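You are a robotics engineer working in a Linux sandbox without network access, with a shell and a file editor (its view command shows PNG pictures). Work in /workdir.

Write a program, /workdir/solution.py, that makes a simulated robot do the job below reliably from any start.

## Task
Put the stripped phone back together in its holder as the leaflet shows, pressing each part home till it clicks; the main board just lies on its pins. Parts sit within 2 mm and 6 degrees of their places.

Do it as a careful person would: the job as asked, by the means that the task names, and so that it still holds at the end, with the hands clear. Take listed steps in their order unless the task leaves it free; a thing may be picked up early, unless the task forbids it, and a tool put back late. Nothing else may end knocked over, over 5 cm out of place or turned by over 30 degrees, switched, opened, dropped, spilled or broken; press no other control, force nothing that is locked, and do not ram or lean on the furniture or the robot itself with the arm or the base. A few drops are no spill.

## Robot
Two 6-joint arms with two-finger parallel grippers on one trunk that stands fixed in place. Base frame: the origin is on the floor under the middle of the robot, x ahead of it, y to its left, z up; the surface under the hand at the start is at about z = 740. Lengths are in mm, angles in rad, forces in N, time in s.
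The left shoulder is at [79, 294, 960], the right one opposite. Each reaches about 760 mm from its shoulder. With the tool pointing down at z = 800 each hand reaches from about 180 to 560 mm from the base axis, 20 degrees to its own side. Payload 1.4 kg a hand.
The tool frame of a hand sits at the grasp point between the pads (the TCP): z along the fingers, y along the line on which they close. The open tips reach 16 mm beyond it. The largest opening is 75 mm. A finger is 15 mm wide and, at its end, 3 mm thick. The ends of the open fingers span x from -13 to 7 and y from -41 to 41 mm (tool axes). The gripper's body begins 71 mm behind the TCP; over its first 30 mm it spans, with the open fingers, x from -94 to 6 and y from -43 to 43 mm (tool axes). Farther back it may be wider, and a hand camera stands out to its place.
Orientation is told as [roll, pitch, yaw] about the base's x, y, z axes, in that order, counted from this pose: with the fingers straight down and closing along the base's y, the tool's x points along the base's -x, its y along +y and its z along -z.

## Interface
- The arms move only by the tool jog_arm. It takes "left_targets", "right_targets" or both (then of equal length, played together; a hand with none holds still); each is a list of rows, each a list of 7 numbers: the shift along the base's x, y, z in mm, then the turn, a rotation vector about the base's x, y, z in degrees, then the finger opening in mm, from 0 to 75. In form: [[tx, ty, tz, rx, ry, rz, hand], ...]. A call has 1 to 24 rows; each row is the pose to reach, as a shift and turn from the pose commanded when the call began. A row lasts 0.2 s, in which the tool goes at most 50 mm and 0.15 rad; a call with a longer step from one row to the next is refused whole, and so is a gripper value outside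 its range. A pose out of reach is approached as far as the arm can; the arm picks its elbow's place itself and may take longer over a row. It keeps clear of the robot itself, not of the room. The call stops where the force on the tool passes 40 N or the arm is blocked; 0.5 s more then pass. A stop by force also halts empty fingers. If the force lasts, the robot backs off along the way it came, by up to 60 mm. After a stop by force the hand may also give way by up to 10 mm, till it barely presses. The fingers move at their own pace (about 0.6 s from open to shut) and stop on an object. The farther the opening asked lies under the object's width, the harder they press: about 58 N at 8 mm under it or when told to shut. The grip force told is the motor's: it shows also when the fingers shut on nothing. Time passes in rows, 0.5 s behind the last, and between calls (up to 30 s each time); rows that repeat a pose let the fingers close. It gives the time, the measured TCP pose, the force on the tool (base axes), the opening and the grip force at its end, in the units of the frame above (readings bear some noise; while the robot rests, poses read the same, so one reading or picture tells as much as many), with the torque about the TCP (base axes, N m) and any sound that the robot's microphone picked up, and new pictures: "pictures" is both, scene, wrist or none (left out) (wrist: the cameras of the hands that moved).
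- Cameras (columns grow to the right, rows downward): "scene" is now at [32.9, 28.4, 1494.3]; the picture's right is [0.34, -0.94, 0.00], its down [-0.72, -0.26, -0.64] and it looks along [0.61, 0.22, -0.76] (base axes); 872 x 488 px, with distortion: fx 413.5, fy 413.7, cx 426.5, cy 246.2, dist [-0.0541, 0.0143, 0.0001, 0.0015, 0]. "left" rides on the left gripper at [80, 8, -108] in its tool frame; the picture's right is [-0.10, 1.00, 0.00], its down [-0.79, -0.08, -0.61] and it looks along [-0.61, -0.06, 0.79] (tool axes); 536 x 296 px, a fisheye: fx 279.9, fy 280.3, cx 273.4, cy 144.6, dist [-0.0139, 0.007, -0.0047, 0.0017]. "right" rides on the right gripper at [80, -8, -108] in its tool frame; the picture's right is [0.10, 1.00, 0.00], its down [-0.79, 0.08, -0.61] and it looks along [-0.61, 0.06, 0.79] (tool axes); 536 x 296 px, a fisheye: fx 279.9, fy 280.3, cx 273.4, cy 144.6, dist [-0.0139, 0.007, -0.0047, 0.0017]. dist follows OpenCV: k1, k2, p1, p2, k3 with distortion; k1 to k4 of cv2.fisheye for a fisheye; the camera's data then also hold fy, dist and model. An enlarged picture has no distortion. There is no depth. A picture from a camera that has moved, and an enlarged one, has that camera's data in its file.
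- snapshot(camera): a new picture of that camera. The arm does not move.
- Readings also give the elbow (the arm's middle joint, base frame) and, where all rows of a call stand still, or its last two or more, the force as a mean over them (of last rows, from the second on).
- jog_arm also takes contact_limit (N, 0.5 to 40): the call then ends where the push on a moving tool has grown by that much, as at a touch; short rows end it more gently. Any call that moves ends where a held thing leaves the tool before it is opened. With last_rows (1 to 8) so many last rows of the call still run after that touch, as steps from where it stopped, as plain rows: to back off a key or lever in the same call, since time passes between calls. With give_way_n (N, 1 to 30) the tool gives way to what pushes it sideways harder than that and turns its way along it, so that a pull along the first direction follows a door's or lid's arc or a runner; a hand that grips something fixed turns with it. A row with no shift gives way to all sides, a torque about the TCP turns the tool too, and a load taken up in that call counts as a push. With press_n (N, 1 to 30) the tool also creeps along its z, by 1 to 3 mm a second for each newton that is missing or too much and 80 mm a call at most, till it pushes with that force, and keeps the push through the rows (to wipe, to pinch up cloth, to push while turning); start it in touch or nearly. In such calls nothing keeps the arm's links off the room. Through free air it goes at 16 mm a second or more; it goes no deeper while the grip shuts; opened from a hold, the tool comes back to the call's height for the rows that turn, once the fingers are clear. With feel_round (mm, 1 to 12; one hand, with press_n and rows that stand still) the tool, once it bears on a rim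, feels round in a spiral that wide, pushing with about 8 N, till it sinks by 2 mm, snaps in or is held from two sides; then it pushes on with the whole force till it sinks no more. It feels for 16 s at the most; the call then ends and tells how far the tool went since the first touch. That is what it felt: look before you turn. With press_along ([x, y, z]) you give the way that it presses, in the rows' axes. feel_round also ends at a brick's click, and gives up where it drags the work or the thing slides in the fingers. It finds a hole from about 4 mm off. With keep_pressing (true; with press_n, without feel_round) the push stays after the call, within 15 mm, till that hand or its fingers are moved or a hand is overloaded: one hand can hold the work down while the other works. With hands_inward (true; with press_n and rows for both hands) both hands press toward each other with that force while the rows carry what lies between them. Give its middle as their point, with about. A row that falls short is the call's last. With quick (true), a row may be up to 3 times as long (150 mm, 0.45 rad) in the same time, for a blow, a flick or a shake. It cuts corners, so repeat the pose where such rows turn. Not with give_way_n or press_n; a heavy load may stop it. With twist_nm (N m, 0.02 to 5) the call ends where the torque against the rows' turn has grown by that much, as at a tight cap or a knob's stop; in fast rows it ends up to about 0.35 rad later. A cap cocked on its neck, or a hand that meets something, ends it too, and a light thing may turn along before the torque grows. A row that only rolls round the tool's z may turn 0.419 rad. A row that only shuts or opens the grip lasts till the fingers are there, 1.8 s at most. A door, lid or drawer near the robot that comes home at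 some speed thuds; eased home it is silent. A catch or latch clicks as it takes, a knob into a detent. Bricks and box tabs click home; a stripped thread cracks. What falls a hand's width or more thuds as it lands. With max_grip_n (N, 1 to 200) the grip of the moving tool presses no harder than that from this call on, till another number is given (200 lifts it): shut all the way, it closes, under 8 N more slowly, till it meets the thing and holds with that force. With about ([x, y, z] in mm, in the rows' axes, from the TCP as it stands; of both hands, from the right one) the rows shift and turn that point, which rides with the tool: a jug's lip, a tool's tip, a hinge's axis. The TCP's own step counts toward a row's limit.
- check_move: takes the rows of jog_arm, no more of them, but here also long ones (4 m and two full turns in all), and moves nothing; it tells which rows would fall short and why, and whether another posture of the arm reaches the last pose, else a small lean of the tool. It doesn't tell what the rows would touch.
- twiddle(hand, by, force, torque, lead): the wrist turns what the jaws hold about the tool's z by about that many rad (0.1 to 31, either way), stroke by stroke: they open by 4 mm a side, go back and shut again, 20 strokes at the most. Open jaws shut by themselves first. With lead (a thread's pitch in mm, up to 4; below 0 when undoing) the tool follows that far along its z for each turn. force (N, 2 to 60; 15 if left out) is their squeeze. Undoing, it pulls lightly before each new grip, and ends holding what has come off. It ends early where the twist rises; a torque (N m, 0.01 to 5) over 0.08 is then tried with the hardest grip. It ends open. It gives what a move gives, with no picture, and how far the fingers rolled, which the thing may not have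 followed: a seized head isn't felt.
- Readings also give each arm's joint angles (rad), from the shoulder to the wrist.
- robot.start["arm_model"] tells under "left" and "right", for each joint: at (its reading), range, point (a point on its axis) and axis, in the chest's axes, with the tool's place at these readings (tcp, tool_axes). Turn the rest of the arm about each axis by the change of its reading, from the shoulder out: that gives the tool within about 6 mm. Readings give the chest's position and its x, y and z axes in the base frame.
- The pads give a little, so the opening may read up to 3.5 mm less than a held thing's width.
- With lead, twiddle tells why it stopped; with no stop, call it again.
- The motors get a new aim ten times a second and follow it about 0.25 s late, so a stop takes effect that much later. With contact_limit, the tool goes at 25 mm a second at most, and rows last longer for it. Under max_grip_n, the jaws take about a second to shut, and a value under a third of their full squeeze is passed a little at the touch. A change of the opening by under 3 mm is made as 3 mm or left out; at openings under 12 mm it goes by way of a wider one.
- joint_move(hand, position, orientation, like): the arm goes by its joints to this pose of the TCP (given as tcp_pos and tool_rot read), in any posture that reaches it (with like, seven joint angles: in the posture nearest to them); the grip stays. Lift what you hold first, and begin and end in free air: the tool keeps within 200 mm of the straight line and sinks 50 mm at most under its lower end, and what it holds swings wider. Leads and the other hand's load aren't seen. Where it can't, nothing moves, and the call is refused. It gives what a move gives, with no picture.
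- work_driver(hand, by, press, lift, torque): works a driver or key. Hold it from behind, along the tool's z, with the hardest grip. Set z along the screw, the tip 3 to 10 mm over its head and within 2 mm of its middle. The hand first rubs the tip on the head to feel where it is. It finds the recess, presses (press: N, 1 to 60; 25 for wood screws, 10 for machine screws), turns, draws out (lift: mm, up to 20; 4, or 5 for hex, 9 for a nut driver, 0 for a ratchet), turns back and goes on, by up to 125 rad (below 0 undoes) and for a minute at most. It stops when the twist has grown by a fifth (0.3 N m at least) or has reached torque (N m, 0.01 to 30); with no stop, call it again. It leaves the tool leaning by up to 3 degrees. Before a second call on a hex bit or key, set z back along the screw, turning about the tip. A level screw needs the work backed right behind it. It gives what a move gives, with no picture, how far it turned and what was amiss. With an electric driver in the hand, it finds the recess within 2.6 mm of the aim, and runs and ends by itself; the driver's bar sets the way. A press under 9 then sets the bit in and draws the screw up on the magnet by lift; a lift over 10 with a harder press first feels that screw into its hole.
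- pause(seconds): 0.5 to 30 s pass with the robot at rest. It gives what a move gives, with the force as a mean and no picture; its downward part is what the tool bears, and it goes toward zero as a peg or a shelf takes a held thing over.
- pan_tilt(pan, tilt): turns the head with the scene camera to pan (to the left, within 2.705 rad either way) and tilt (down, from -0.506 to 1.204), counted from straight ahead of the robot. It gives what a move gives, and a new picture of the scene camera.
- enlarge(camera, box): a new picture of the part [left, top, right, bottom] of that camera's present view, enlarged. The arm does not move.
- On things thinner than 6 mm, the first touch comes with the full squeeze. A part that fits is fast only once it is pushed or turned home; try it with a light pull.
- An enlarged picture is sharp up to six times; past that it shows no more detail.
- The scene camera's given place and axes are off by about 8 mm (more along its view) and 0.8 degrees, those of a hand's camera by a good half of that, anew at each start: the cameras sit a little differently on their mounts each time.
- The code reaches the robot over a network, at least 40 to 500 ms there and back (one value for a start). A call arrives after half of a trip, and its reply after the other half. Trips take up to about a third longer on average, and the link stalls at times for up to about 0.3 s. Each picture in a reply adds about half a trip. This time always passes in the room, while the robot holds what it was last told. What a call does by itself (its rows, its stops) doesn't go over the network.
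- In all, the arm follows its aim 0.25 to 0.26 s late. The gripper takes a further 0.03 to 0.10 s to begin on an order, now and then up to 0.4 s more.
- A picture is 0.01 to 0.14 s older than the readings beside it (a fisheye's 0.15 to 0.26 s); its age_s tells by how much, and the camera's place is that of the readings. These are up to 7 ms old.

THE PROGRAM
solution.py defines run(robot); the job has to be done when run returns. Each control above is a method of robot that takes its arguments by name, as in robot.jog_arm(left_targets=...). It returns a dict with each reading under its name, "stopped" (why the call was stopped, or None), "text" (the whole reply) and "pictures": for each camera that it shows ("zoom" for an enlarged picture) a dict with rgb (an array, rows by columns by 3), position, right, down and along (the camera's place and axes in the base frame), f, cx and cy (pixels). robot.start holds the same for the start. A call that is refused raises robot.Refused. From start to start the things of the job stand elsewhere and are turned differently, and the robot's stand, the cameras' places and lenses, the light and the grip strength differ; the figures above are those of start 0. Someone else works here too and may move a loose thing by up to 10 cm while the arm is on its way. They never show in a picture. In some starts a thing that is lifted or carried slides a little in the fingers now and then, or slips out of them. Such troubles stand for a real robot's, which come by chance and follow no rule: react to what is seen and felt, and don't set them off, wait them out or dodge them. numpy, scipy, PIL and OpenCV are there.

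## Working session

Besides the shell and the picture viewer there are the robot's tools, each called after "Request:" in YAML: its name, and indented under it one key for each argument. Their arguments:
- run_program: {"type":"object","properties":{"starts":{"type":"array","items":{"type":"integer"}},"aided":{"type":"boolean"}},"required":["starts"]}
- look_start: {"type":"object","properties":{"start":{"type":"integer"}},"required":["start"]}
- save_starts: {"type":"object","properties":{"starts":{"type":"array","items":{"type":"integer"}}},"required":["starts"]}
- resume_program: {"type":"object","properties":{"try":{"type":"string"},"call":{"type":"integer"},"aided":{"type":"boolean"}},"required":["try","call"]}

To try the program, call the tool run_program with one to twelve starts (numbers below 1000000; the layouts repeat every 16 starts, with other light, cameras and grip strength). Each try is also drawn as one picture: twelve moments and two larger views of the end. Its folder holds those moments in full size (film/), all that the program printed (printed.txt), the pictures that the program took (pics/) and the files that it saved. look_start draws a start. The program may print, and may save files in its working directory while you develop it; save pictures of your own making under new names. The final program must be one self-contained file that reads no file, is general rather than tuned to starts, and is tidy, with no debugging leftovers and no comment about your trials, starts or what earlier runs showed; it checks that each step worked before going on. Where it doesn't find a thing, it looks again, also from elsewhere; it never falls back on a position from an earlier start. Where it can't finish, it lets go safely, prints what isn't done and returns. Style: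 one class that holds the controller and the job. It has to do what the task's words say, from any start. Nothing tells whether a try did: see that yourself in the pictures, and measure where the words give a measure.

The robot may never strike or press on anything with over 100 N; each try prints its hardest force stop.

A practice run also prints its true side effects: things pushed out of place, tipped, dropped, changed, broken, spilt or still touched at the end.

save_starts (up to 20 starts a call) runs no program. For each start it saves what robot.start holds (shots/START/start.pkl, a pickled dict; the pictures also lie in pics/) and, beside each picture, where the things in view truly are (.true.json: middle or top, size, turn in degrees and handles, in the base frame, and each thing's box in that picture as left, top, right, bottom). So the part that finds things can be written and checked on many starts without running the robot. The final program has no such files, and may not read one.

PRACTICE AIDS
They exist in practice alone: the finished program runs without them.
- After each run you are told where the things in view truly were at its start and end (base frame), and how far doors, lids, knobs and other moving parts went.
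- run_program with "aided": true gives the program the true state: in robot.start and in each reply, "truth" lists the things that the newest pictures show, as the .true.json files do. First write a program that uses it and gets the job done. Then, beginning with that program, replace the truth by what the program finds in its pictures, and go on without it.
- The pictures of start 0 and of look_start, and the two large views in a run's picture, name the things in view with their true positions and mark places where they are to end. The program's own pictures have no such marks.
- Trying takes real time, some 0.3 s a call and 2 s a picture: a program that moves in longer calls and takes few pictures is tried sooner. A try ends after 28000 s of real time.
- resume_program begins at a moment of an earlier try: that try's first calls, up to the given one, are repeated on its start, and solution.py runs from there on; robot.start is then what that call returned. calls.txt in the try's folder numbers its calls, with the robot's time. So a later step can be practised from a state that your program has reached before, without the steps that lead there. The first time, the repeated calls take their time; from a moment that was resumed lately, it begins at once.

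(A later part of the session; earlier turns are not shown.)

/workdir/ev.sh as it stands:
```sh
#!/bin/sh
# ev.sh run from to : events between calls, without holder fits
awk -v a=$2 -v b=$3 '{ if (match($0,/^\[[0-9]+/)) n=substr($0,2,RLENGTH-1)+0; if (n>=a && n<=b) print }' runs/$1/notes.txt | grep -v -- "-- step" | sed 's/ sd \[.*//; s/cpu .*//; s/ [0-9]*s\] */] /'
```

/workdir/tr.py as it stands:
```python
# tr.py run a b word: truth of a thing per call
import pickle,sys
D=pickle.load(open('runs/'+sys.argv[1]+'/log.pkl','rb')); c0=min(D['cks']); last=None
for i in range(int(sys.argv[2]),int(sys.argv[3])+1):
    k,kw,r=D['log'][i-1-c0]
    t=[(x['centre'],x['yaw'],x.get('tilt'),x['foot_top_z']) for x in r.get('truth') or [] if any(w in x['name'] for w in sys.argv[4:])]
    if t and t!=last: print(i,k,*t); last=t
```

```bash
cd /workdir && ./ev.sh 026_start47 28 200 | cut -c1-150
```

```text
[29] fit#5 H 0.92 619 [-0.3 2.0 2.0 -0.0 -0.6 -0.1]
[32] fit#6 H 0.94 617 [0.1 0.6 0.3 0.2 -0.2 -0.1]
[32] CALIBRATED [522.5  -25.45 777.47  -1.57] [-6, -12, 28, 17, -3, 29] [0.7 0.3 -0.2 -0.1 -0.3 0.0]
[32] PLAN earpiece right 0 30 0.71 from [104.6 69.8 -22.5 -0.0 -0.0 15.0] to [13.0 53.5 0.0 0.0 0.0 0.0] 
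[35] fit#7 earpiece 0.99 179 [1.7 -0.8 -0.9 0.1 -0.3 -3.2]
[38] lined 3 [-0.7 5.1 16.0 1.5 0.0 1.3]
[44] lined 6 [0.1 -0.5 -0.7 -0.0 0.4 0.1]
[46] gripped [(19.5, 8.4), (19.1, 20.3)] [0.1 -0.5 -0.9 -0.0 0.4 0.1]
[49] fit#8 H 0.86 435 [1.1 2.1 1.1 0.0 -0.0 -0.2]
[49] fit#9 earpiece 0.81 124 [0.1 0.4 -0.1 0.5 -0.6 -0.0]
[49] seen [-5.2 -1.4 12.9 1.2 -0.0 1.0] (true [582.0, -33.0, 793.0] -89.00 1 [790.0, 796.0])
[54] lined 5 [-1.1 1.3 6.6 2.3 -1.2 -0.7]
[55] fit#10 H 0.90 415 [-1.1 -0.4 -0.1 -0.0 -0.0 0.1]
[55] fit#11 earpiece 0.86 122 [0.1 0.1 -0.0 0.5 -0.5 0.1]
[55] seen [0.1 1.4 9.3 2.3 -1.1 -0.7] (true [585.0, -38.0, 789.0] -91.00 2 [785.0, 792.0])
[62] lined 7 [-0.5 1.2 4.6 2.2 -0.6 -1.5]
[63] down [0.5 -0.3 -0.4 1.5 -1.1 -1.4] [-11.8, -6.3, 6.1]
[65] fit#12 H 0.92 369 [0.5 0.5 -0.1 -0.1 -0.0 -0.1]
[65] fit#13 earpiece 0.73 99 [0.0 0.1 0.1 0.2 -0.7 -0.0]
[65] seen [-0.0 -0.1 2.1 1.4 -1.1 -1.5] (true [584.0, -38.0, 782.0] -91.00 2 [778.0, 785.0])
[68] fit#14 H 0.86 389 [-0.0 -0.1 0.0 -0.0 -0.0 0.1]
[68] fit#15 earpiece 0.60 121 [0.4 0.3 0.2 2.9 -4.3 0.3]
[68] seen [-2.3 4.7 21.0 5.7 -3.9 -1.2] (true [588.0, -35.0, 800.0] -91.00 3 [797.0, 804.0])
[75] lined 7 [-1.2 1.2 5.4 2.3 -0.4 -0.1]
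[76] down [0.4 -0.0 0.2 1.9 -1.0 -0.1] [-4.0, -2.6, 8.7]
[78] fit#16 H 0.88 351 [-0.3 0.2 -0.1 0.0 -0.0 0.0]
[78] fit#17 earpiece 0.71 121 [0.1 0.2 0.0 1.2 -0.6 -0.0]
[78] seen [-0.3 -0.1 2.8 0.3 2.8 -0.3] (true [584.0, -38.0, 782.0] -90.00 3 [779.0, 786.0])
[81] fit#18 H 0.92 350 [0.3 0.3 0.2 0.0 0.0 -0.0]
[81] fit#19 earpiece 0.69 124 [0.0 0.2 0.1 0.9 -0.2 0.0]
[81] seen [0.7 -2.0 5.2 -0.0 3.1 -0.3] (true [582.0, -39.0, 785.0] -90.00 3 [781.0, 788.0])
[89] lined 8 [-0.9 1.0 3.5 1.0 3.2 0.4]
[90] down [-0.1 -0.6 -0.1 0.5 2.9 0.7] [-7.3, -3.9, 7.9]
[92] fit#20 H 0.88 348 [-0.1 0.2 -0.3 -0.0 0.0 0.0]
[92] fit#21 earpiece 0.75 119 [0.0 0.1 0.1 0.4 -0.7 -0.0]
[92] seen [-0.0 0.1 2.6 0.1 2.4 0.6] (true [584.0, -38.0, 782.0] -89.00 3 [779.0, 786.0])
[96] fit#22 H 0.89 377 [-0.0 0.1 0.2 0.1 0.0 0.0]
[96] fit#23 earpiece 0.72 121 [0.1 0.2 -0.0 0.3 -0.9 -0.0]
[96] seen [-1.1 2.0 10.4 0.7 2.5 0.7] (true [586.0, -37.0, 790.0] -89.00 3 [787.0, 794.0])
[103] lined 7 [-0.3 0.5 3.3 0.5 1.9 -0.5]
[104] down [0.6 -0.1 0.4 0.1 1.7 -0.4] [-3.6, -2.3, 6.6]
[106] fit#24 H 0.89 361 [1.1 0.2 -0.3 -0.0 -0.0 -0.2]
[106] fit#25 earpiece 0.74 118 [0.0 0.1 0.1 0.4 -0.7 -0.0]
[106] seen [-0.1 0.2 2.4 0.3 1.9 -0.3] (true [584.0, -38.0, 782.0] -90.00 2 [779.0, 786.0])
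With the earpiece: it does not find its guides.
[110] fit#26 H 0.85 412 [-1.6 -0.6 0.1 0.0 -0.0 0.3]
[110] fit#27 earpiece 0.79 121 [0.1 0.2 -0.0 0.3 -0.8 -0.1]
[110] seen [1.9 4.8 15.6 1.1 0.3 -1.0] (true [589.0, -40.0, 795.0] -91.00 1 [792.0, 798.0])
[112] lined 2 [-0.7 1.9 6.5 0.0 1.1 -0.9]
[113] fit#28 H 0.91 405 [0.4 0.4 0.4 -0.0 -0.0 -0.1]
[113] fit#29 earpiece 0.75 122 [0.1 0.1 -0.0 0.3 -0.5 0.0]
[113] seen [-1.1 1.4 8.7 0.0 1.4 -0.8] (true [585.0, -37.0, 788.0] -91.00 1 [785.0, 792.0])
[113] lined 0 [-1.1 1.4 6.2 0.0 1.4 -0.8]
[114] down [0.2 -0.5 -0.3 -0.7 1.0 -0.8] [-11.4, -6.7, 5.7]
[116] fit#30 H 0.89 381 [-0.3 0.1 -0.3 -0.0 -0.0 0.1]
[116] fit#31 earpiece 0.68 113 [0.1 0.2 0.0 0.7 -0.5 -0.0]
[116] seen [-0.3 -0.1 2.3 -0.0 1.1 -0.9] (true [584.0, -38.0, 782.0] -91.00 1 [779.0, 785.0])
[119] fit#32 H 0.91 396 [0.2 0.2 0.3 0.1 0.0 0.0]
[119] fit#33 earpiece 0.77 122 [0.1 0.0 0.0 0.3 -0.4 -0.1]
[119] seen [-0.4 -0.0 5.9 -0.2 1.3 -0.9] (true [584.0, -37.0, 785.0] -91.00 1 [782.0, 789.0])
[125] lined 6 [-0.9 1.2 5.2 -0.0 1.7 -0.2]
[126] down [1.2 -0.2 -0.1 -0.6 1.1 -0.3] [-10.7, -5.7, 6.3]
[128] fit#34 H 0.89 354 [1.1 0.5 -0.3 -0.0 0.0 -0.2]
[128] fit#35 earpiece 0.62 113 [0.0 0.1 0.0 -0.0 -0.5 -0.0]
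[128] seen [-0.3 0.0 2.2 -0.8 0.8 -0.0] (true [584.0, -38.0, 782.0] -90.00 1 [779.0, 785.0])
[131] fit#36 H 0.93 381 [-0.4 0.1 0.2 0.0 -0.0 -0.0]
[131] fit#37 earpiece 0.79 121 [0.1 0.1 0.0 0.3 -0.6 -0.0]
[131] seen [-0.7 0.7 7.0 -0.2 0.9 0.0] (true [585.0, -37.0, 787.0] -90.00 1 [783.0, 790.0])
[133] lined 2 [-0.8 1.0 4.6 -0.0 1.1 -0.7]
[134] down [-0.2 -0.6 0.1 -0.7 0.8 -0.7] [-3.7, -1.6, 7.4]
[136] fit#38 H 0.89 382 [0.1 0.2 0.1 -0.0 -0.0 0.1]
[136] fit#39 earpiece 0.67 115 [0.0 0.1 0.0 0.2 -0.4 0.0]
[136] seen [-0.0 0.1 2.3 -0.5 1.0 -0.7] (true [584.0, -38.0, 782.0] -91.00 1 [779.0, 785.0])
[139] fit#40 H 0.83 399 [-0.3 -0.2 0.1 0.1 0.0 -0.1]
[139] fit#41 earpiece 0.52 124 [-0.0 0.2 -0.0 0.1 -0.1 0.0]
[139] seen [-2.5 4.5 20.8 0.9 2.1 -0.7] (true [589.0, -35.0, 800.0] -91.00 2 [797.0, 804.0])
[149] lined 10 [-0.6 1.2 5.0 -0.6 1.5 0.3]
[150] down [0.5 -0.1 0.2 -1.0 1.0 0.4] [-4.1, -3.4, 5.5]
[152] fit#42 H 0.92 351 [0.3 0.4 -0.1 -0.1 0.0 -0.0]
[152] fit#43 earpiece 0.62 111 [0.1 0.1 -0.0 0.1 -0.6 -0.1]
[152] seen [-0.0 -0.1 2.2 -0.7 0.5 0.3] (true [584.0, -38.0, 782.0] -90.00 1 [779.0, 785.0])
[156] fit#44 H 0.88 406 [0.7 0.6 0.3 0.1 0.0 -0.1]
[156] fit#45 earpiece 0.86 117 [0.0 -0.0 0.3 -0.3 -0.2 -1.1]
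[156] INSPECTED [-0.0 -0.3 1.5 -0.3 -0.2 -0.8] (0.48 1.57) (true [584.0, -38.0, 781.0] -90.00 0 [778.0, 784.0])
[161] lined 4 [-2.4 2.5 12.0 1.2 2.0 -2.2]
[162] down [-0.1 -0.7 -1.8 0.1 1.1 -2.1] [-9.7, -4.5, 6.8]
[163] HEARD snap
[163] force [-8.11, -3.89, 18.24] [-1, 127, 66, 47, -25, 2]
[165] PLAN camera left 0 38 0.89 from [-104.5 64.6 -22.5 0.0 -0.0 -15.0] to [-15.0 51.0 0.0 0.0 0.0 0.0] 
[170] fit#46 camera 0.86 152 [-0.9 -0.6 -1.3 -0.5 0.3 -3.3]
[173] lined 3 [-0.2 4.7 13.8 1.5 0.2 0.9]
[178] lined 5 [0.1 -0.2 -0.7 0.2 0.4 0.5]
[180] gripped [(17.6, 7.7), (17.2, 19.7)] [0.2 -0.3 -0.7 0.2 0.4 0.5]
[183] fit#47 H 0.87 480 [-0.7 0.5 0.7 0.3 -0.0 0.2]
[183] fit#48 camera 0.92 97 [0.1 -0.2 0.3 -0.1 -0.6 -0.3]
[183] seen [3.2 1.6 12.4 -0.2 -1.4 -1.1] (true [582.0, -13.0, 794.0] -91.00 2 [789.0, 798.0])
[187] lined 4 [1.2 2.0 5.7 -0.0 -0.8 -0.3]
[188] fit#49 H 0.88 439 [0.5 -0.1 0.0 0.2 0.0 -0.0]
[188] fit#50 camera 0.85 96 [0.1 -0.3 0.2 -0.2 -0.7 -0.2]
[188] seen [0.8 2.0 8.1 -0.3 -0.9 -0.2] (true [582.0, -11.0, 789.0] -90.00 1 [785.0, 793.0])
[190] lined 2 [0.7 1.7 5.4 -0.5 -0.7 -1.0]
[191] down [-1.1 1.2 0.4 -0.7 -0.3 -1.0] [-3.4, 2.5, 5.7]
[193] fit#51 H 0.85 459 [-0.8 0.7 0.0 0.0 0.0 0.1]
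[193] fit#52 camera 0.93 91 [0.1 -0.2 0.2 -0.2 -1.0 -0.5]
[193] seen [0.3 1.5 2.2 -0.6 -0.5 -1.3] (true [582.0, -10.0, 783.0] -91.00 1 [779.0, 787.0])
[196] fit#53 H 0.82 471 [-0.9 0.4 0.7 0.0 0.0 -0.0]
[196] fit#54 camera 0.86 96 [0.1 -0.2 0.3 -0.3 -0.5 -0.0]
[196] seen [3.0 5.5 19.3 0.8 -1.0 -0.9] (true [586.0, -13.0, 800.0] -91.00 2 [796.0, 805.0])
[200] lined 4 [0.9 1.3 6.5 -0.3 -0.6 0.0]
```

```bash
cd /workdir && ./ev.sh 026_start50 74 345 | grep -v "fit#.* H " | cut -c1-150 | head -150
```

```text
[74] PLAN camera left 0 42 0.98 from [-104.6 64.6 -22.5 0.0 0.0 -15.0] to [-15.0 51.0 0.0 0.0 0.0 0.0] 
[80] fit#16 camera 0.92 155 [-0.5 0.6 -0.9 -0.4 0.1 -3.1]
[83] lined 3 [-0.5 2.1 10.1 1.4 0.4 0.8]
[88] lined 5 [-0.4 0.9 -0.7 1.3 3.6 1.9]
[90] gripped [(17.4, 6.8), (17.1, 18.1)] [-0.3 1.2 -0.5 1.3 3.6 1.9]
[93] fit#18 camera 0.73 81 [0.2 -0.1 0.2 -0.1 -2.8 -0.6]
[93] seen [5.3 0.1 16.6 -1.2 -3.6 -1.5] (true [581.0, -15.0, 797.0] -92.00 4 [793.0, 802.0])
[96] lined 3 [0.4 1.4 7.1 -0.8 -2.5 -0.6]
[97] fit#20 camera 0.69 87 [0.1 -0.1 0.2 -0.3 -2.3 -0.6]
[97] seen [0.9 1.5 9.4 -1.1 -2.0 -0.6] (true [583.0, -11.0, 790.0] -91.00 3 [786.0, 795.0])
[101] lined 4 [0.4 1.0 4.0 -0.9 -2.1 -0.5]
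[102] down [-0.5 -0.2 0.4 -1.0 -1.5 -0.5] [-3.6, 1.9, 6.6]
[104] fit#22 camera WIDE 0.60 63 [-0.3 -0.5 0.2 -4.3 1.9 1.1]
[106] fit#23 camera 0.85 121 [0.1 -0.1 0.2 -0.1 -3.0 -0.8]
[106] seen [1.9 2.0 12.0 0.1 -2.6 -0.8] (true [583.0, -11.0, 792.0] -91.00 3 [788.0, 796.0])
[107] fit#25 camera 0.75 77 [0.2 -0.1 0.2 -0.1 -2.9 -0.6]
[107] seen [1.4 2.0 11.5 0.1 -2.5 -0.6] (true [583.0, -11.0, 792.0] -91.00 3 [788.0, 796.0])
[117] lined 10 [0.3 1.3 5.0 -0.3 -2.6 -0.1]
[118] down [-0.7 0.5 0.5 -0.6 -1.8 -0.3] [-9.6, 6.0, 6.9]
[120] fit#27 camera 0.50 60 [-0.3 -0.2 -0.1 -0.7 1.8 0.1]
[124] fit#28 camera 0.83 122 [0.1 -0.1 0.3 -0.4 -2.2 -0.4]
[124] seen [1.8 3.3 13.8 0.2 -1.9 -0.2] (true [584.0, -12.0, 794.0] -90.00 2 [790.0, 798.0])
[125] fit#30 camera 0.77 77 [0.1 -0.1 0.3 -0.3 -2.2 -0.2]
[125] seen [2.1 3.0 13.3 0.2 -1.8 0.0] (true [584.0, -12.0, 794.0] -90.00 2 [790.0, 798.0])
[135] lined 10 [0.5 1.1 4.7 -0.3 -0.8 0.2]
[136] down [-0.4 0.3 0.8 -0.6 -0.5 0.0] [-2.0, 1.2, 5.8]
[138] fit#32 camera 0.59 61 [-0.1 -0.3 0.3 -3.4 -0.4 -0.0]
[138] seen [0.1 0.3 1.8 -3.7 1.2 0.3] (true [582.0, -10.0, 783.0] -90.00 0 [779.0, 787.0])
[140] fit#34 camera 0.73 77 [0.1 -0.0 0.4 -0.1 -1.5 -0.1]
[140] seen [2.8 4.3 18.7 0.8 -0.8 0.2] (true [585.0, -13.0, 800.0] -90.00 2 [795.0, 804.0])
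[160] lined 20 [1.5 1.8 6.5 0.5 -0.8 0.7]
[161] down [-0.1 0.7 0.7 0.2 0.2 0.8] [-8.8, 4.8, 8.0]
[163] fit#36 camera 0.55 60 [-0.1 -0.3 0.1 -3.6 -0.1 0.3]
[163] seen [0.1 0.3 1.7 -3.3 1.6 1.2] (true [582.0, -10.0, 783.0] -89.00 1 [779.0, 787.0])
[168] fit#38 camera 0.88 91 [-0.1 -0.2 0.3 -1.0 0.2 -0.8]
[168] INSPECTED [-0.1 -0.3 1.5 -1.0 0.2 0.4] (0.41 1.67) (true [581.0, -10.0, 782.0] -89.00 0 [778.0, 786.0])
[173] lined 4 [0.6 1.6 6.0 2.3 1.4 2.1]
[174] down [2.8 7.2 -1.5 3.6 0.9 2.2] [-1.0, 2.0, 3.7]
[175] STOPPED stopped in row 5 (left hand): the arm was blocked (hand on something outside); the commanded pose is now the measured one [12.2, 11.6]
With the camera: the left arm was stopped.
[187] lined 11 [0.1 -0.3 4.6 1.4 -0.7 3.6]
[188] down [0.7 1.1 1.2 1.7 -0.4 3.2] [-3.9, 2.9, 6.6]
[189] force [-9.8, 6.49, 20.25] [-1, 134, 68, 69, -69, 14]
[190] force [-6.47, 3.32, 25.11] [0, 161, 86, 94, -92, 19]
[191] STOPPED stopped in row 4 (left hand): the arm was blocked (hand on something outside); the commanded pose is now the measured one [12.2, 11.6]
With the camera: the left arm was stopped.
[196] lined 4 [0.5 0.3 2.5 1.1 -0.0 3.1]
[197] down [0.2 1.7 1.1 1.5 0.4 2.9] [-4.0, 3.5, 6.1]
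[198] force [-9.87, 6.05, 21.61] [-1, 139, 54, 79, -75, 17]
[199] STOPPED stopped in row 5 (left hand): the arm was blocked (hand on something outside); the commanded pose is now the measured one [12.2, 11.6]
With the camera: the left arm was stopped.
[199] PLAN camera right 0 34 0.84 from [-15.1 50.7 1.5 -1.0 0.2 0.4] to [-15.0 51.0 0.0 0.0 0.0 0.0] 
[205] fit#39 camera 0.36 168 [-0.0 1.2 2.1 -0.3 -0.1 2.2]
[206] fit#40 camera 0.56 89 [0.9 -1.7 3.4 -1.2 -4.1 7.3]
[206] fit#41 camera 0.94 93 [-1.8 -4.3 2.4 0.3 -0.2 -0.4]
[206] fit#42 camera 0.51 76 [-0.8 -2.3 -0.1 13.5 3.2 -0.5]
[206] fit#43 camera 0.29 101 [0.1 5.2 4.2 10.1 -3.5 6.4]
[206] fit#44 camera 0.91 94 [-0.1 -0.2 0.1 -0.1 -0.0 -0.0]
[215] lined 9 [1.4 5.7 18.0 -2.4 -2.0 -1.5]
[234] lined 19 [-1.9 4.4 10.5 -2.5 -1.3 -0.7]
[245] lined 11 [-0.9 1.5 1.2 -2.5 -3.4 -1.5]
[247] gripped [(17.4, 9.0), (17.1, 18.6)] [-0.9 1.4 1.2 -2.6 -3.4 -1.5]
[250] fit#46 camera 0.85 96 [-0.2 0.6 1.3 0.3 3.1 0.2]
[250] seen [0.5 2.9 9.3 3.3 3.6 0.3] (true [584.0, -11.0, 790.0] -89.00 6 [785.0, 795.0])
[270] STOPPED stopped in row 2 (right hand): the force on the tool passed its limit at 40 N (the readings are from after the stop); the commanded pose
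[270] lined 20 [0.6 -1.7 -0.7 -1.3 0.7 -0.4]
With the camera: the right arm was stopped.
[273] fit#48 camera WIDE 0.78 94 [0.2 -0.3 3.6 -2.0 -1.6 -0.6]
[277] fit#49 camera 0.42 137 [-0.4 -0.3 -0.9 7.2 -1.2 -0.5]
With the camera: it is not clear how it sits in the fingers.
[282] lined 4 [3.3 2.9 13.0 1.5 -1.5 -1.2]
[283] down [0.8 -3.7 -4.1 -0.3 -1.0 -1.2] [-0.7, -0.2, 5.2]
[286] PLAN camera right 0 38 2.12 from [83.1 58.0 -30.5 0.0 0.0 39.0] to [-15.0 51.0 0.0 0.0 0.0 0.0] 
[289] fit#50 camera 0.96 83 [-1.9 0.0 -1.3 -0.8 -0.3 -3.3]
[289] fit#51 camera 0.96 83 [-0.2 1.8 -1.3 -0.7 -0.2 -3.3]
[289] fit#52 camera 0.31 81 [0.8 -3.2 -0.6 9.5 -1.6 -0.8]
[289] fit#53 camera 0.28 93 [-0.3 -3.7 2.2 -3.4 5.4 -1.7]
[289] fit#54 camera 0.96 83 [-0.0 0.1 -0.0 -0.1 -0.1 -0.1]
[292] lined 3 [4.0 7.3 23.7 2.5 -1.7 2.0]
[301] lined 9 [3.1 2.4 5.7 1.0 -0.7 -0.2]
[303] lined 2 [-0.9 -1.2 0.6 -0.9 -2.9 -0.9]
[305] gripped [(17.4, 6.4), (17.1, 18.5)] [-0.6 -1.5 0.5 -1.0 -3.0 -1.0]
[308] fit#56 camera 0.83 102 [-0.3 -0.6 -0.9 -1.3 3.1 0.6]
[308] seen [-4.1 -1.4 13.9 -0.4 4.1 1.6] (true [580.0, -6.0, 795.0] -89.00 4 [790.0, 799.0])
[311] lined 3 [-1.0 2.1 9.2 0.3 3.5 0.9]
[312] fit#58 camera 0.79 99 [-0.4 -0.6 -0.9 -1.4 3.6 0.5]
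[312] seen [-1.9 1.6 11.3 0.2 4.0 0.8] (true [583.0, -9.0, 792.0] -89.00 4 [788.0, 797.0])
[326] lined 14 [-0.3 0.2 3.8 0.2 3.6 1.3]
[327] down [-0.3 -0.1 -0.5 -0.1 2.9 1.3] [-5.3, -3.4, 5.4]
[329] fit#60 camera 0.79 76 [-0.3 -0.5 -0.7 -1.5 2.3 0.5]
[329] seen [-0.4 0.4 1.2 -0.1 1.8 1.4] (true [582.0, -10.0, 782.0] -89.00 2 [778.0, 786.0])
[334] fit#62 camera 0.90 88 [0.2 -0.1 0.2 -1.0 0.3 -1.2]
[334] INSPECTED [-0.2 -0.4 1.5 -1.0 0.3 0.2] (0.40 1.68) (true [582.0, -10.0, 782.0] -90.00 0 [778.0, 786.0])
[340] lined 5 [-1.2 0.6 4.5 1.6 1.4 -3.2]
[341] down [-0.7 -0.5 -0.6 1.3 0.9 -3.2] [-5.8, -4.3, 5.3]
[342] HEARD snap
[342] force [-9.46, -6.15, 18.51] [-2, 107, 77, 49, -49, 2]
[345] PLAN charging port right 90 10 0.25 from [108.5 10.1 -22.5 -0.0 0.0 -67.5] to [0.0 -52.0 0.0 0.0 0.0 0.0] 
```

```bash
cd /workdir && cat lg.py; python3 lg.py 026_start50 168 200 left; python3 tr.py 026_start50 168 200 camera; grep CALIB runs/026_start*/notes.txt | cut -c1-150
```

```text
import pickle,sys,numpy as np
np.set_printoptions(precision=1,suppress=True,linewidth=220)
D=pickle.load(open('runs/'+sys.argv[1]+'/log.pkl','rb')); a,b=int(sys.argv[2]),int(sys.argv[3]); h=sys.argv[4]
c0=min(D['cks'])
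for i in range(a,b+1):
    k,kw,r=D['log'][i-1-c0]
    if k!='jog_arm': print(i,k,kw); continue
    t=kw.get(h+'_targets')
    print(i,round(r['time'],1),'rows',len(t) if t else None,np.array(t[-1]) if t else '',{x:y for x,y in kw.items() if 'targets' not in x},'pos',np.array(r[h+'_tcp_pos']),'rot',np.degrees(r[h+'_tool_rot']),'F',r[h+'_contact_force'],'open',r[h+'_opening'],r[h+'_gripper_force'],r.get('heard') or '',r.get('stopped') or '', 'real %.1f'%D['real'][i-1-c0])
168 enlarge {'camera': 'left', 'box': [196, 0, 343, 146]}
169 225.7 rows 3 [ 0.  0.  0. -0.  0.  0. 12.] {} pos [586.8  -8.6 814.2] rot [  5.1 -43.6  -4. ] F [2.1, -2.3, 0.6] open 12.2 0.2   real 3.1
170 226.6 rows 2 [-0.1  0.1 -0.2  0.1  0.1  0.1 12. ] {'quick': True} pos [584.6  -7.5 808.1] rot [  5.  -43.   -3.4] F [1.9, -1.4, 0.3] open 12.2 0.1   real 1.2
171 227.6 rows 2 [-2.2  1.1 -6.1 -0.   0.6  0.6 12. ] {'quick': True} pos [581.   -8.1 801.4] rot [  5.3 -42.2  -3.5] F [-2.3, 1.8, -1.2] open 12.2 0.0   real 0.9
172 228.6 rows 2 [-3.6 -0.6 -6.7  0.3  0.7  0.1 12. ] {'quick': True} pos [582.2  -5.7 802.2] rot [  6.1 -42.6  -3.6] F [-1.9, 1.6, -0.7] open 12.2 0.0   real 2.0
173 229.3 rows 1 [ 1.2  2.4  0.8  0.6 -0.4  0.4 12. ] {} pos [582.1  -5.7 802.3] rot [  6.1 -42.6  -3.6] F [-0.8, 0.8, -1.0] open 12.2 0.1   real 0.7
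174 232.3 rows 12 [-10.1   7.2 -40.    2.3   3.2  -0.   12. ] {} pos [587.5  -7.9 794.4] rot [  5.7 -43.9  -3.2] F [-1.0, 2.0, 3.7] open 12.2 0.4   real 4.3
175 234.3 rows 5 [-51.   21.5 -71.7   4.   12.6  -1.6  12. ] {} pos [594.4  -9.3 788. ] rot [  4.7 -45.2  -2.1] F [1.8, -1.0, -0.1] open 12.2 0.2  stopped in row 5 (left hand): the arm was blocked (hand on something outside); the commanded pose is now the measured one real 4.0
176 235.5 rows 3 [ 0.  0.  0. -0.  0.  0. 12.] {} pos [594.8  -9.2 788.4] rot [  4.7 -45.3  -2.1] F [1.1, -0.2, -1.4] open 12.2 0.1   real 1.8
177 236.9 rows 4 [-12.7   3.6  15.    0.7   3.3  -1.   12. ] {} pos [581.9  -5.  802. ] rot [  5.4 -41.9  -3.6] F [5.6, -3.4, 0.6] open 12.2 0.0   real 1.8
178 238.0 rows 2 [ 0.2  0.7 -1.  -0.  -0.  -0.  12. ] {'quick': True} pos [580.3  -3.7 799.1] rot [  5.3 -41.5  -3.1] F [4.6, -2.9, -0.4] open 12.2 0.0   real 0.9
179 238.9 rows 2 [-1.6  1.3 -2.9 -0.   0.4  0.5 12. ] {'quick': True} pos [580.7  -5.5 801. ] rot [  4.4 -41.8  -1.9] F [-5.1, 4.0, 1.5] open 12.2 0.1   real 1.2
180 240.3 rows 4 [ 1.4 -2.   2.4 -2.1 -0.8  3.1 12. ] {} pos [579.8  -6.3 800.3] rot [  2.5 -41.7   1.3] F [0.4, -0.9, 0.5] open 12.2 0.0   real 1.4
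181 241.7 rows 4 [ 0.2 -0.3  0.2  1.2  0.2 -2.4 12. ] {} pos [579.3  -5.3 800.4] rot [  4.6 -41.5  -1.9] F [-0.8, 0.7, 0.4] open 12.2 0.2   real 2.7
182 242.7 rows 2 [-2.6  0.7 -1.3  0.3  0.7  0.  12. ] {'quick': True} pos [579.8  -3.3 800.5] rot [  5.8 -41.4  -3.7] F [-2.5, 1.2, -0.5] open 12.2 0.1   real 0.9
183 243.6 rows 2 [ 0.5  2.   0.1  0.9  0.  -1.  12. ] {'quick': True} pos [580.2  -3.6 800.7] rot [  4.9 -41.5  -2.4] F [3.6, -2.6, 0.1] open 12.2 0.1   real 1.1
184 244.6 rows 2 [ 0.4 -0.3  0.2 -0.6 -0.   0.7 12. ] {'quick': True} pos [580.8  -4.4 801.1] rot [  4.1 -41.7  -1.3] F [2.9, -2.2, 0.0] open 12.2 0.0   real 0.9
185 245.6 rows 2 [ 0.6 -0.8  0.4 -0.6 -0.2  0.6 12. ] {'quick': True} pos [580.9  -5.2 800.8] rot [  3.2 -41.8  -0.1] F [-0.5, -0.6, 0.5] open 12.2 0.1   real 0.9
186 246.3 rows 1 [ 0.1 -0.8 -0.3 -0.7 -0.1  0.6 12. ] {} pos [580.5  -5.1 800.6] rot [  3.4 -41.7  -0.2] F [2.7, -1.7, 1.1] open 12.2 0.1   real 0.6
187 247.1 rows 1 [-0.4  0.1 -0.2  0.2  0.1  0.1 12. ] {} pos [580.4  -5.  800.5] rot [  3.4 -41.7  -0.2] F [1.1, -2.8, -1.4] open 12.2 0.1   real 0.9
188 250.1 rows 12 [ -9.8   7.  -38.5   2.2   3.1   0.   12. ] {} pos [581.7  -5.7 797. ] rot [  3.8 -42.   -0.8] F [-3.9, 2.9, 6.6] open 12.2 0.0   real 5.2
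189 251.6 rows 5 [-50.   21.3 -70.2   4.   12.2  -1.5  12. ] {} pos [579.9  -5.3 793.9] rot [  4.3 -41.1  -1.3] F [-9.7, 6.7, 19.9] open 12.2 0.1   real 2.8
190 253.2 rows 5 [-18.5   8.3 -20.6   1.3   4.1  -0.3  12. ] {} pos [579.7  -4.5 792.6] rot [  4.6 -40.9  -1.6] F [-8.2, 4.5, 24.6] open 12.2 0.8   real 3.0
191 254.4 rows 5 [-14.4   6.6 -14.5   1.    3.1  -0.2  12. ] {} pos [582.5  -5.9 796.6] rot [  4.3 -41.6  -1.2] F [0.1, -0.7, 3.9] open 12.2 0.7  stopped in row 4 (left hand): the arm was blocked (hand on something outside); the commanded pose is now the measured one real 3.0
192 255.6 rows 3 [ 0.  0.  0.  0. -0.  0. 12.] {} pos [583.   -5.6 798.2] rot [  4.4 -41.8  -1.2] F [-0.9, -0.8, 4.0] open 12.2 0.3   real 2.1
193 257.0 rows 4 [ 0.3 -0.5  6.3  1.7  0.2 -3.7 12. ] {} pos [583.   -6.2 798.6] rot [  6.6 -41.4  -5.9] F [-2.0, 1.5, 0.3] open 12.2 0.1   real 2.4
194 258.1 rows 2 [ 0.2  0.2 -4.3  0.  -0.1  0.6 12. ] {'quick': True} pos [580.4  -5.1 798.6] rot [  6.3 -41.   -5. ] F [2.8, -2.6, 1.0] open 12.2 0.4   real 1.7
195 259.4 rows 4 [-0.9  0.1  4.2 -1.9 -0.5  3.4 12. ] {} pos [580.8  -5.7 798.7] rot [  4.2 -41.4  -1.2] F [3.3, -2.3, -0.5] open 12.2 0.2   real 2.5
196 260.2 rows 1 [-1.3  0.4 -4.1  0.1  0.6 -0.3 12. ] {} pos [581.   -5.5 798.5] rot [  4.2 -41.3  -1.2] F [0.1, -0.2, 1.2] open 12.2 0.1   real 1.5
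197 263.2 rows 12 [ -9.    6.7 -36.3   2.1   3.    0.   12. ] {} pos [582.4  -5.4 797. ] rot [  4.9 -41.7  -1.9] F [-4.0, 3.5, 6.1] open 12.2 0.6   real 5.2
198 264.8 rows 5 [-49.6  20.6 -70.3   3.8  12.2  -1.5  12. ] {} pos [580.8  -5.2 793.7] rot [  5.1 -41.1  -2.3] F [-10.2, 6.4, 21.8] open 12.2 0.3   real 2.9
199 266.3 rows 5 [-18.4   8.1 -20.7   1.2   4.1  -0.3  12. ] {} pos [582.7  -6.3 797.4] rot [  5.2 -41.5  -2.2] F [0.8, -0.7, 4.3] open 12.2 0.2  stopped in row 5 (left hand): the arm was blocked (hand on something outside); the commanded pose is now the measured one real 3.1
200 273.0 rows 24 [-284.6  393.3  174.5   -3.5   39.2    0.4   12. ] {} pos [303.8 391.5 969.8] rot [ 2.3 -2.7  1. ] F [2.7, 1.4, 2.6] open 12.2 0.1   real 7.2
168 enlarge ([581.0, -10.0, 782.0], -89.0, 0, [778.0, 786.0])
174 jog_arm ([581.0, -10.0, 782.0], -92.0, 6, [778.0, 787.0])
175 jog_arm ([581.0, -10.0, 783.0], -87.0, 7, [778.0, 788.0])
177 jog_arm ([581.0, -10.0, 784.0], -64.0, 1, [780.0, 788.0])
188 jog_arm ([582.0, -10.0, 784.0], -64.0, 1, [780.0, 788.0])
197 jog_arm ([582.0, -10.0, 784.0], -66.0, 1, [780.0, 788.0])
198 jog_arm ([582.0, -11.0, 784.0], -66.0, 1, [780.0, 788.0])
200 jog_arm ([582.0, -11.0, 784.0], -67.0, 1, [780.0, 788.0])
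runs/026_start44/notes.txt:[18 37s] CALIBRATED [520.75 -24.06 772.52  -1.57] [6, 10, 11, 27, 19, -52] [0.3 -0.0 0.0 0.1 -0.2 0.1]
runs/026_start44/notes.txt:[32 60s] CALIBRATED [521.04 -23.59 773.15  -1.57] [-14, 2, 22, 20, -22, 28] [0.7 0.2 0.0 -0.1 -0.2 0.0]
runs/026_start45/notes.txt:[18 38s] CALIBRATED [528.05 -24.21 778.48  -1.57] [-15, -1, 7, 15, -16, -15] [0.7 -0.0 -0.1 0.1 -0.0 0.0]
runs/026_start45/notes.txt:[32 63s] CALIBRATED [521.8  -33.08 776.    -1.59] [-7, 0, 13, 48, 40, 26] [0.6 -0.2 0.1 0.0 -0.2 0.1]
runs/026_start46/notes.txt:[18 40s] CALIBRATED [526.89 -83.12 773.64  -1.59] [4, 16, -8, 0, -20, -32] [0.5 -0.5 -0.1 0.1 -0.2 0.1]
runs/026_start46/notes.txt:[32 66s] CALIBRATED [524.91 -85.62 774.27  -1.59] [-19, -2, 20, 19, 11, -30] [0.8 0.2 -0.1 -0.2 -0.1 -0.1]
runs/026_start47/notes.txt:[18 40s] CALIBRATED [522.1  -26.91 776.82  -1.57] [7, -4, 17, 27, 24, 85] [0.5 -0.1 -0.2 0.2 -0.1 -0.1]
runs/026_start47/notes.txt:[32 66s] CALIBRATED [522.5  -25.45 777.47  -1.57] [-6, -12, 28, 17, -3, 29] [0.7 0.3 -0.2 -0.1 -0.3 0.0]
runs/026_start48/notes.txt:[18 37s] CALIBRATED [539.32 -28.95 780.79  -1.58] [3, 0, -15, -19, 10, 45] [0.5 -0.3 -0.4 0.2 -0.1 -0.0]
runs/026_start48/notes.txt:[33 64s] CALIBRATED [534.77 -35.35 779.45  -1.59] [-22, -11, 11, 2, 5, 2] [0.6 0.2 -0.0 -0.1 -0.0 -0.0]
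runs/026_start49/notes.txt:[18 37s] CALIBRATED [519.78 -20.77 781.17  -1.57] [7, -9, 13, 42, 35, -42] [0.8 0.0 -0.2 0.2 -0.0 0.1]
runs/026_start49/notes.txt:[32 62s] CALIBRATED [531.89  -7.42 780.43  -1.54] [41, -18, 12, -58, 7, -11] [0.6 -0.4 0.2 -0.1 0.0 0.0]
runs/026_start50/notes.txt:[18 36s] CALIBRATED [543.85 -24.88 776.77  -1.57] [-6, 4, -10, -34, -4, 40] [0.3 0.2 -0.2 0.2 -0.0 -0.1]
runs/026_start50/notes.txt:[32 60s] CALIBRATED [537.99 -33.17 776.43  -1.58] [-12, -1, 4, -19, 23, -4] [0.6 0.1 -0.0 -0.2 0.0 -0.0]
runs/026_start51/notes.txt:[18 43s] CALIBRATED [528.33 -23.77 775.06  -1.57] [-15, 11, 0, 20, -16, 15] [0.1 -0.4 -0.4 0.1 -0.0 0.0]
runs/026_start51/notes.txt:[32 70s] CALIBRATED [522.4  -30.89 776.46  -1.58] [-13, 2, 10, 43, 9, 17] [0.7 -0.1 0.1 -0.1 -0.1 0.0]
```

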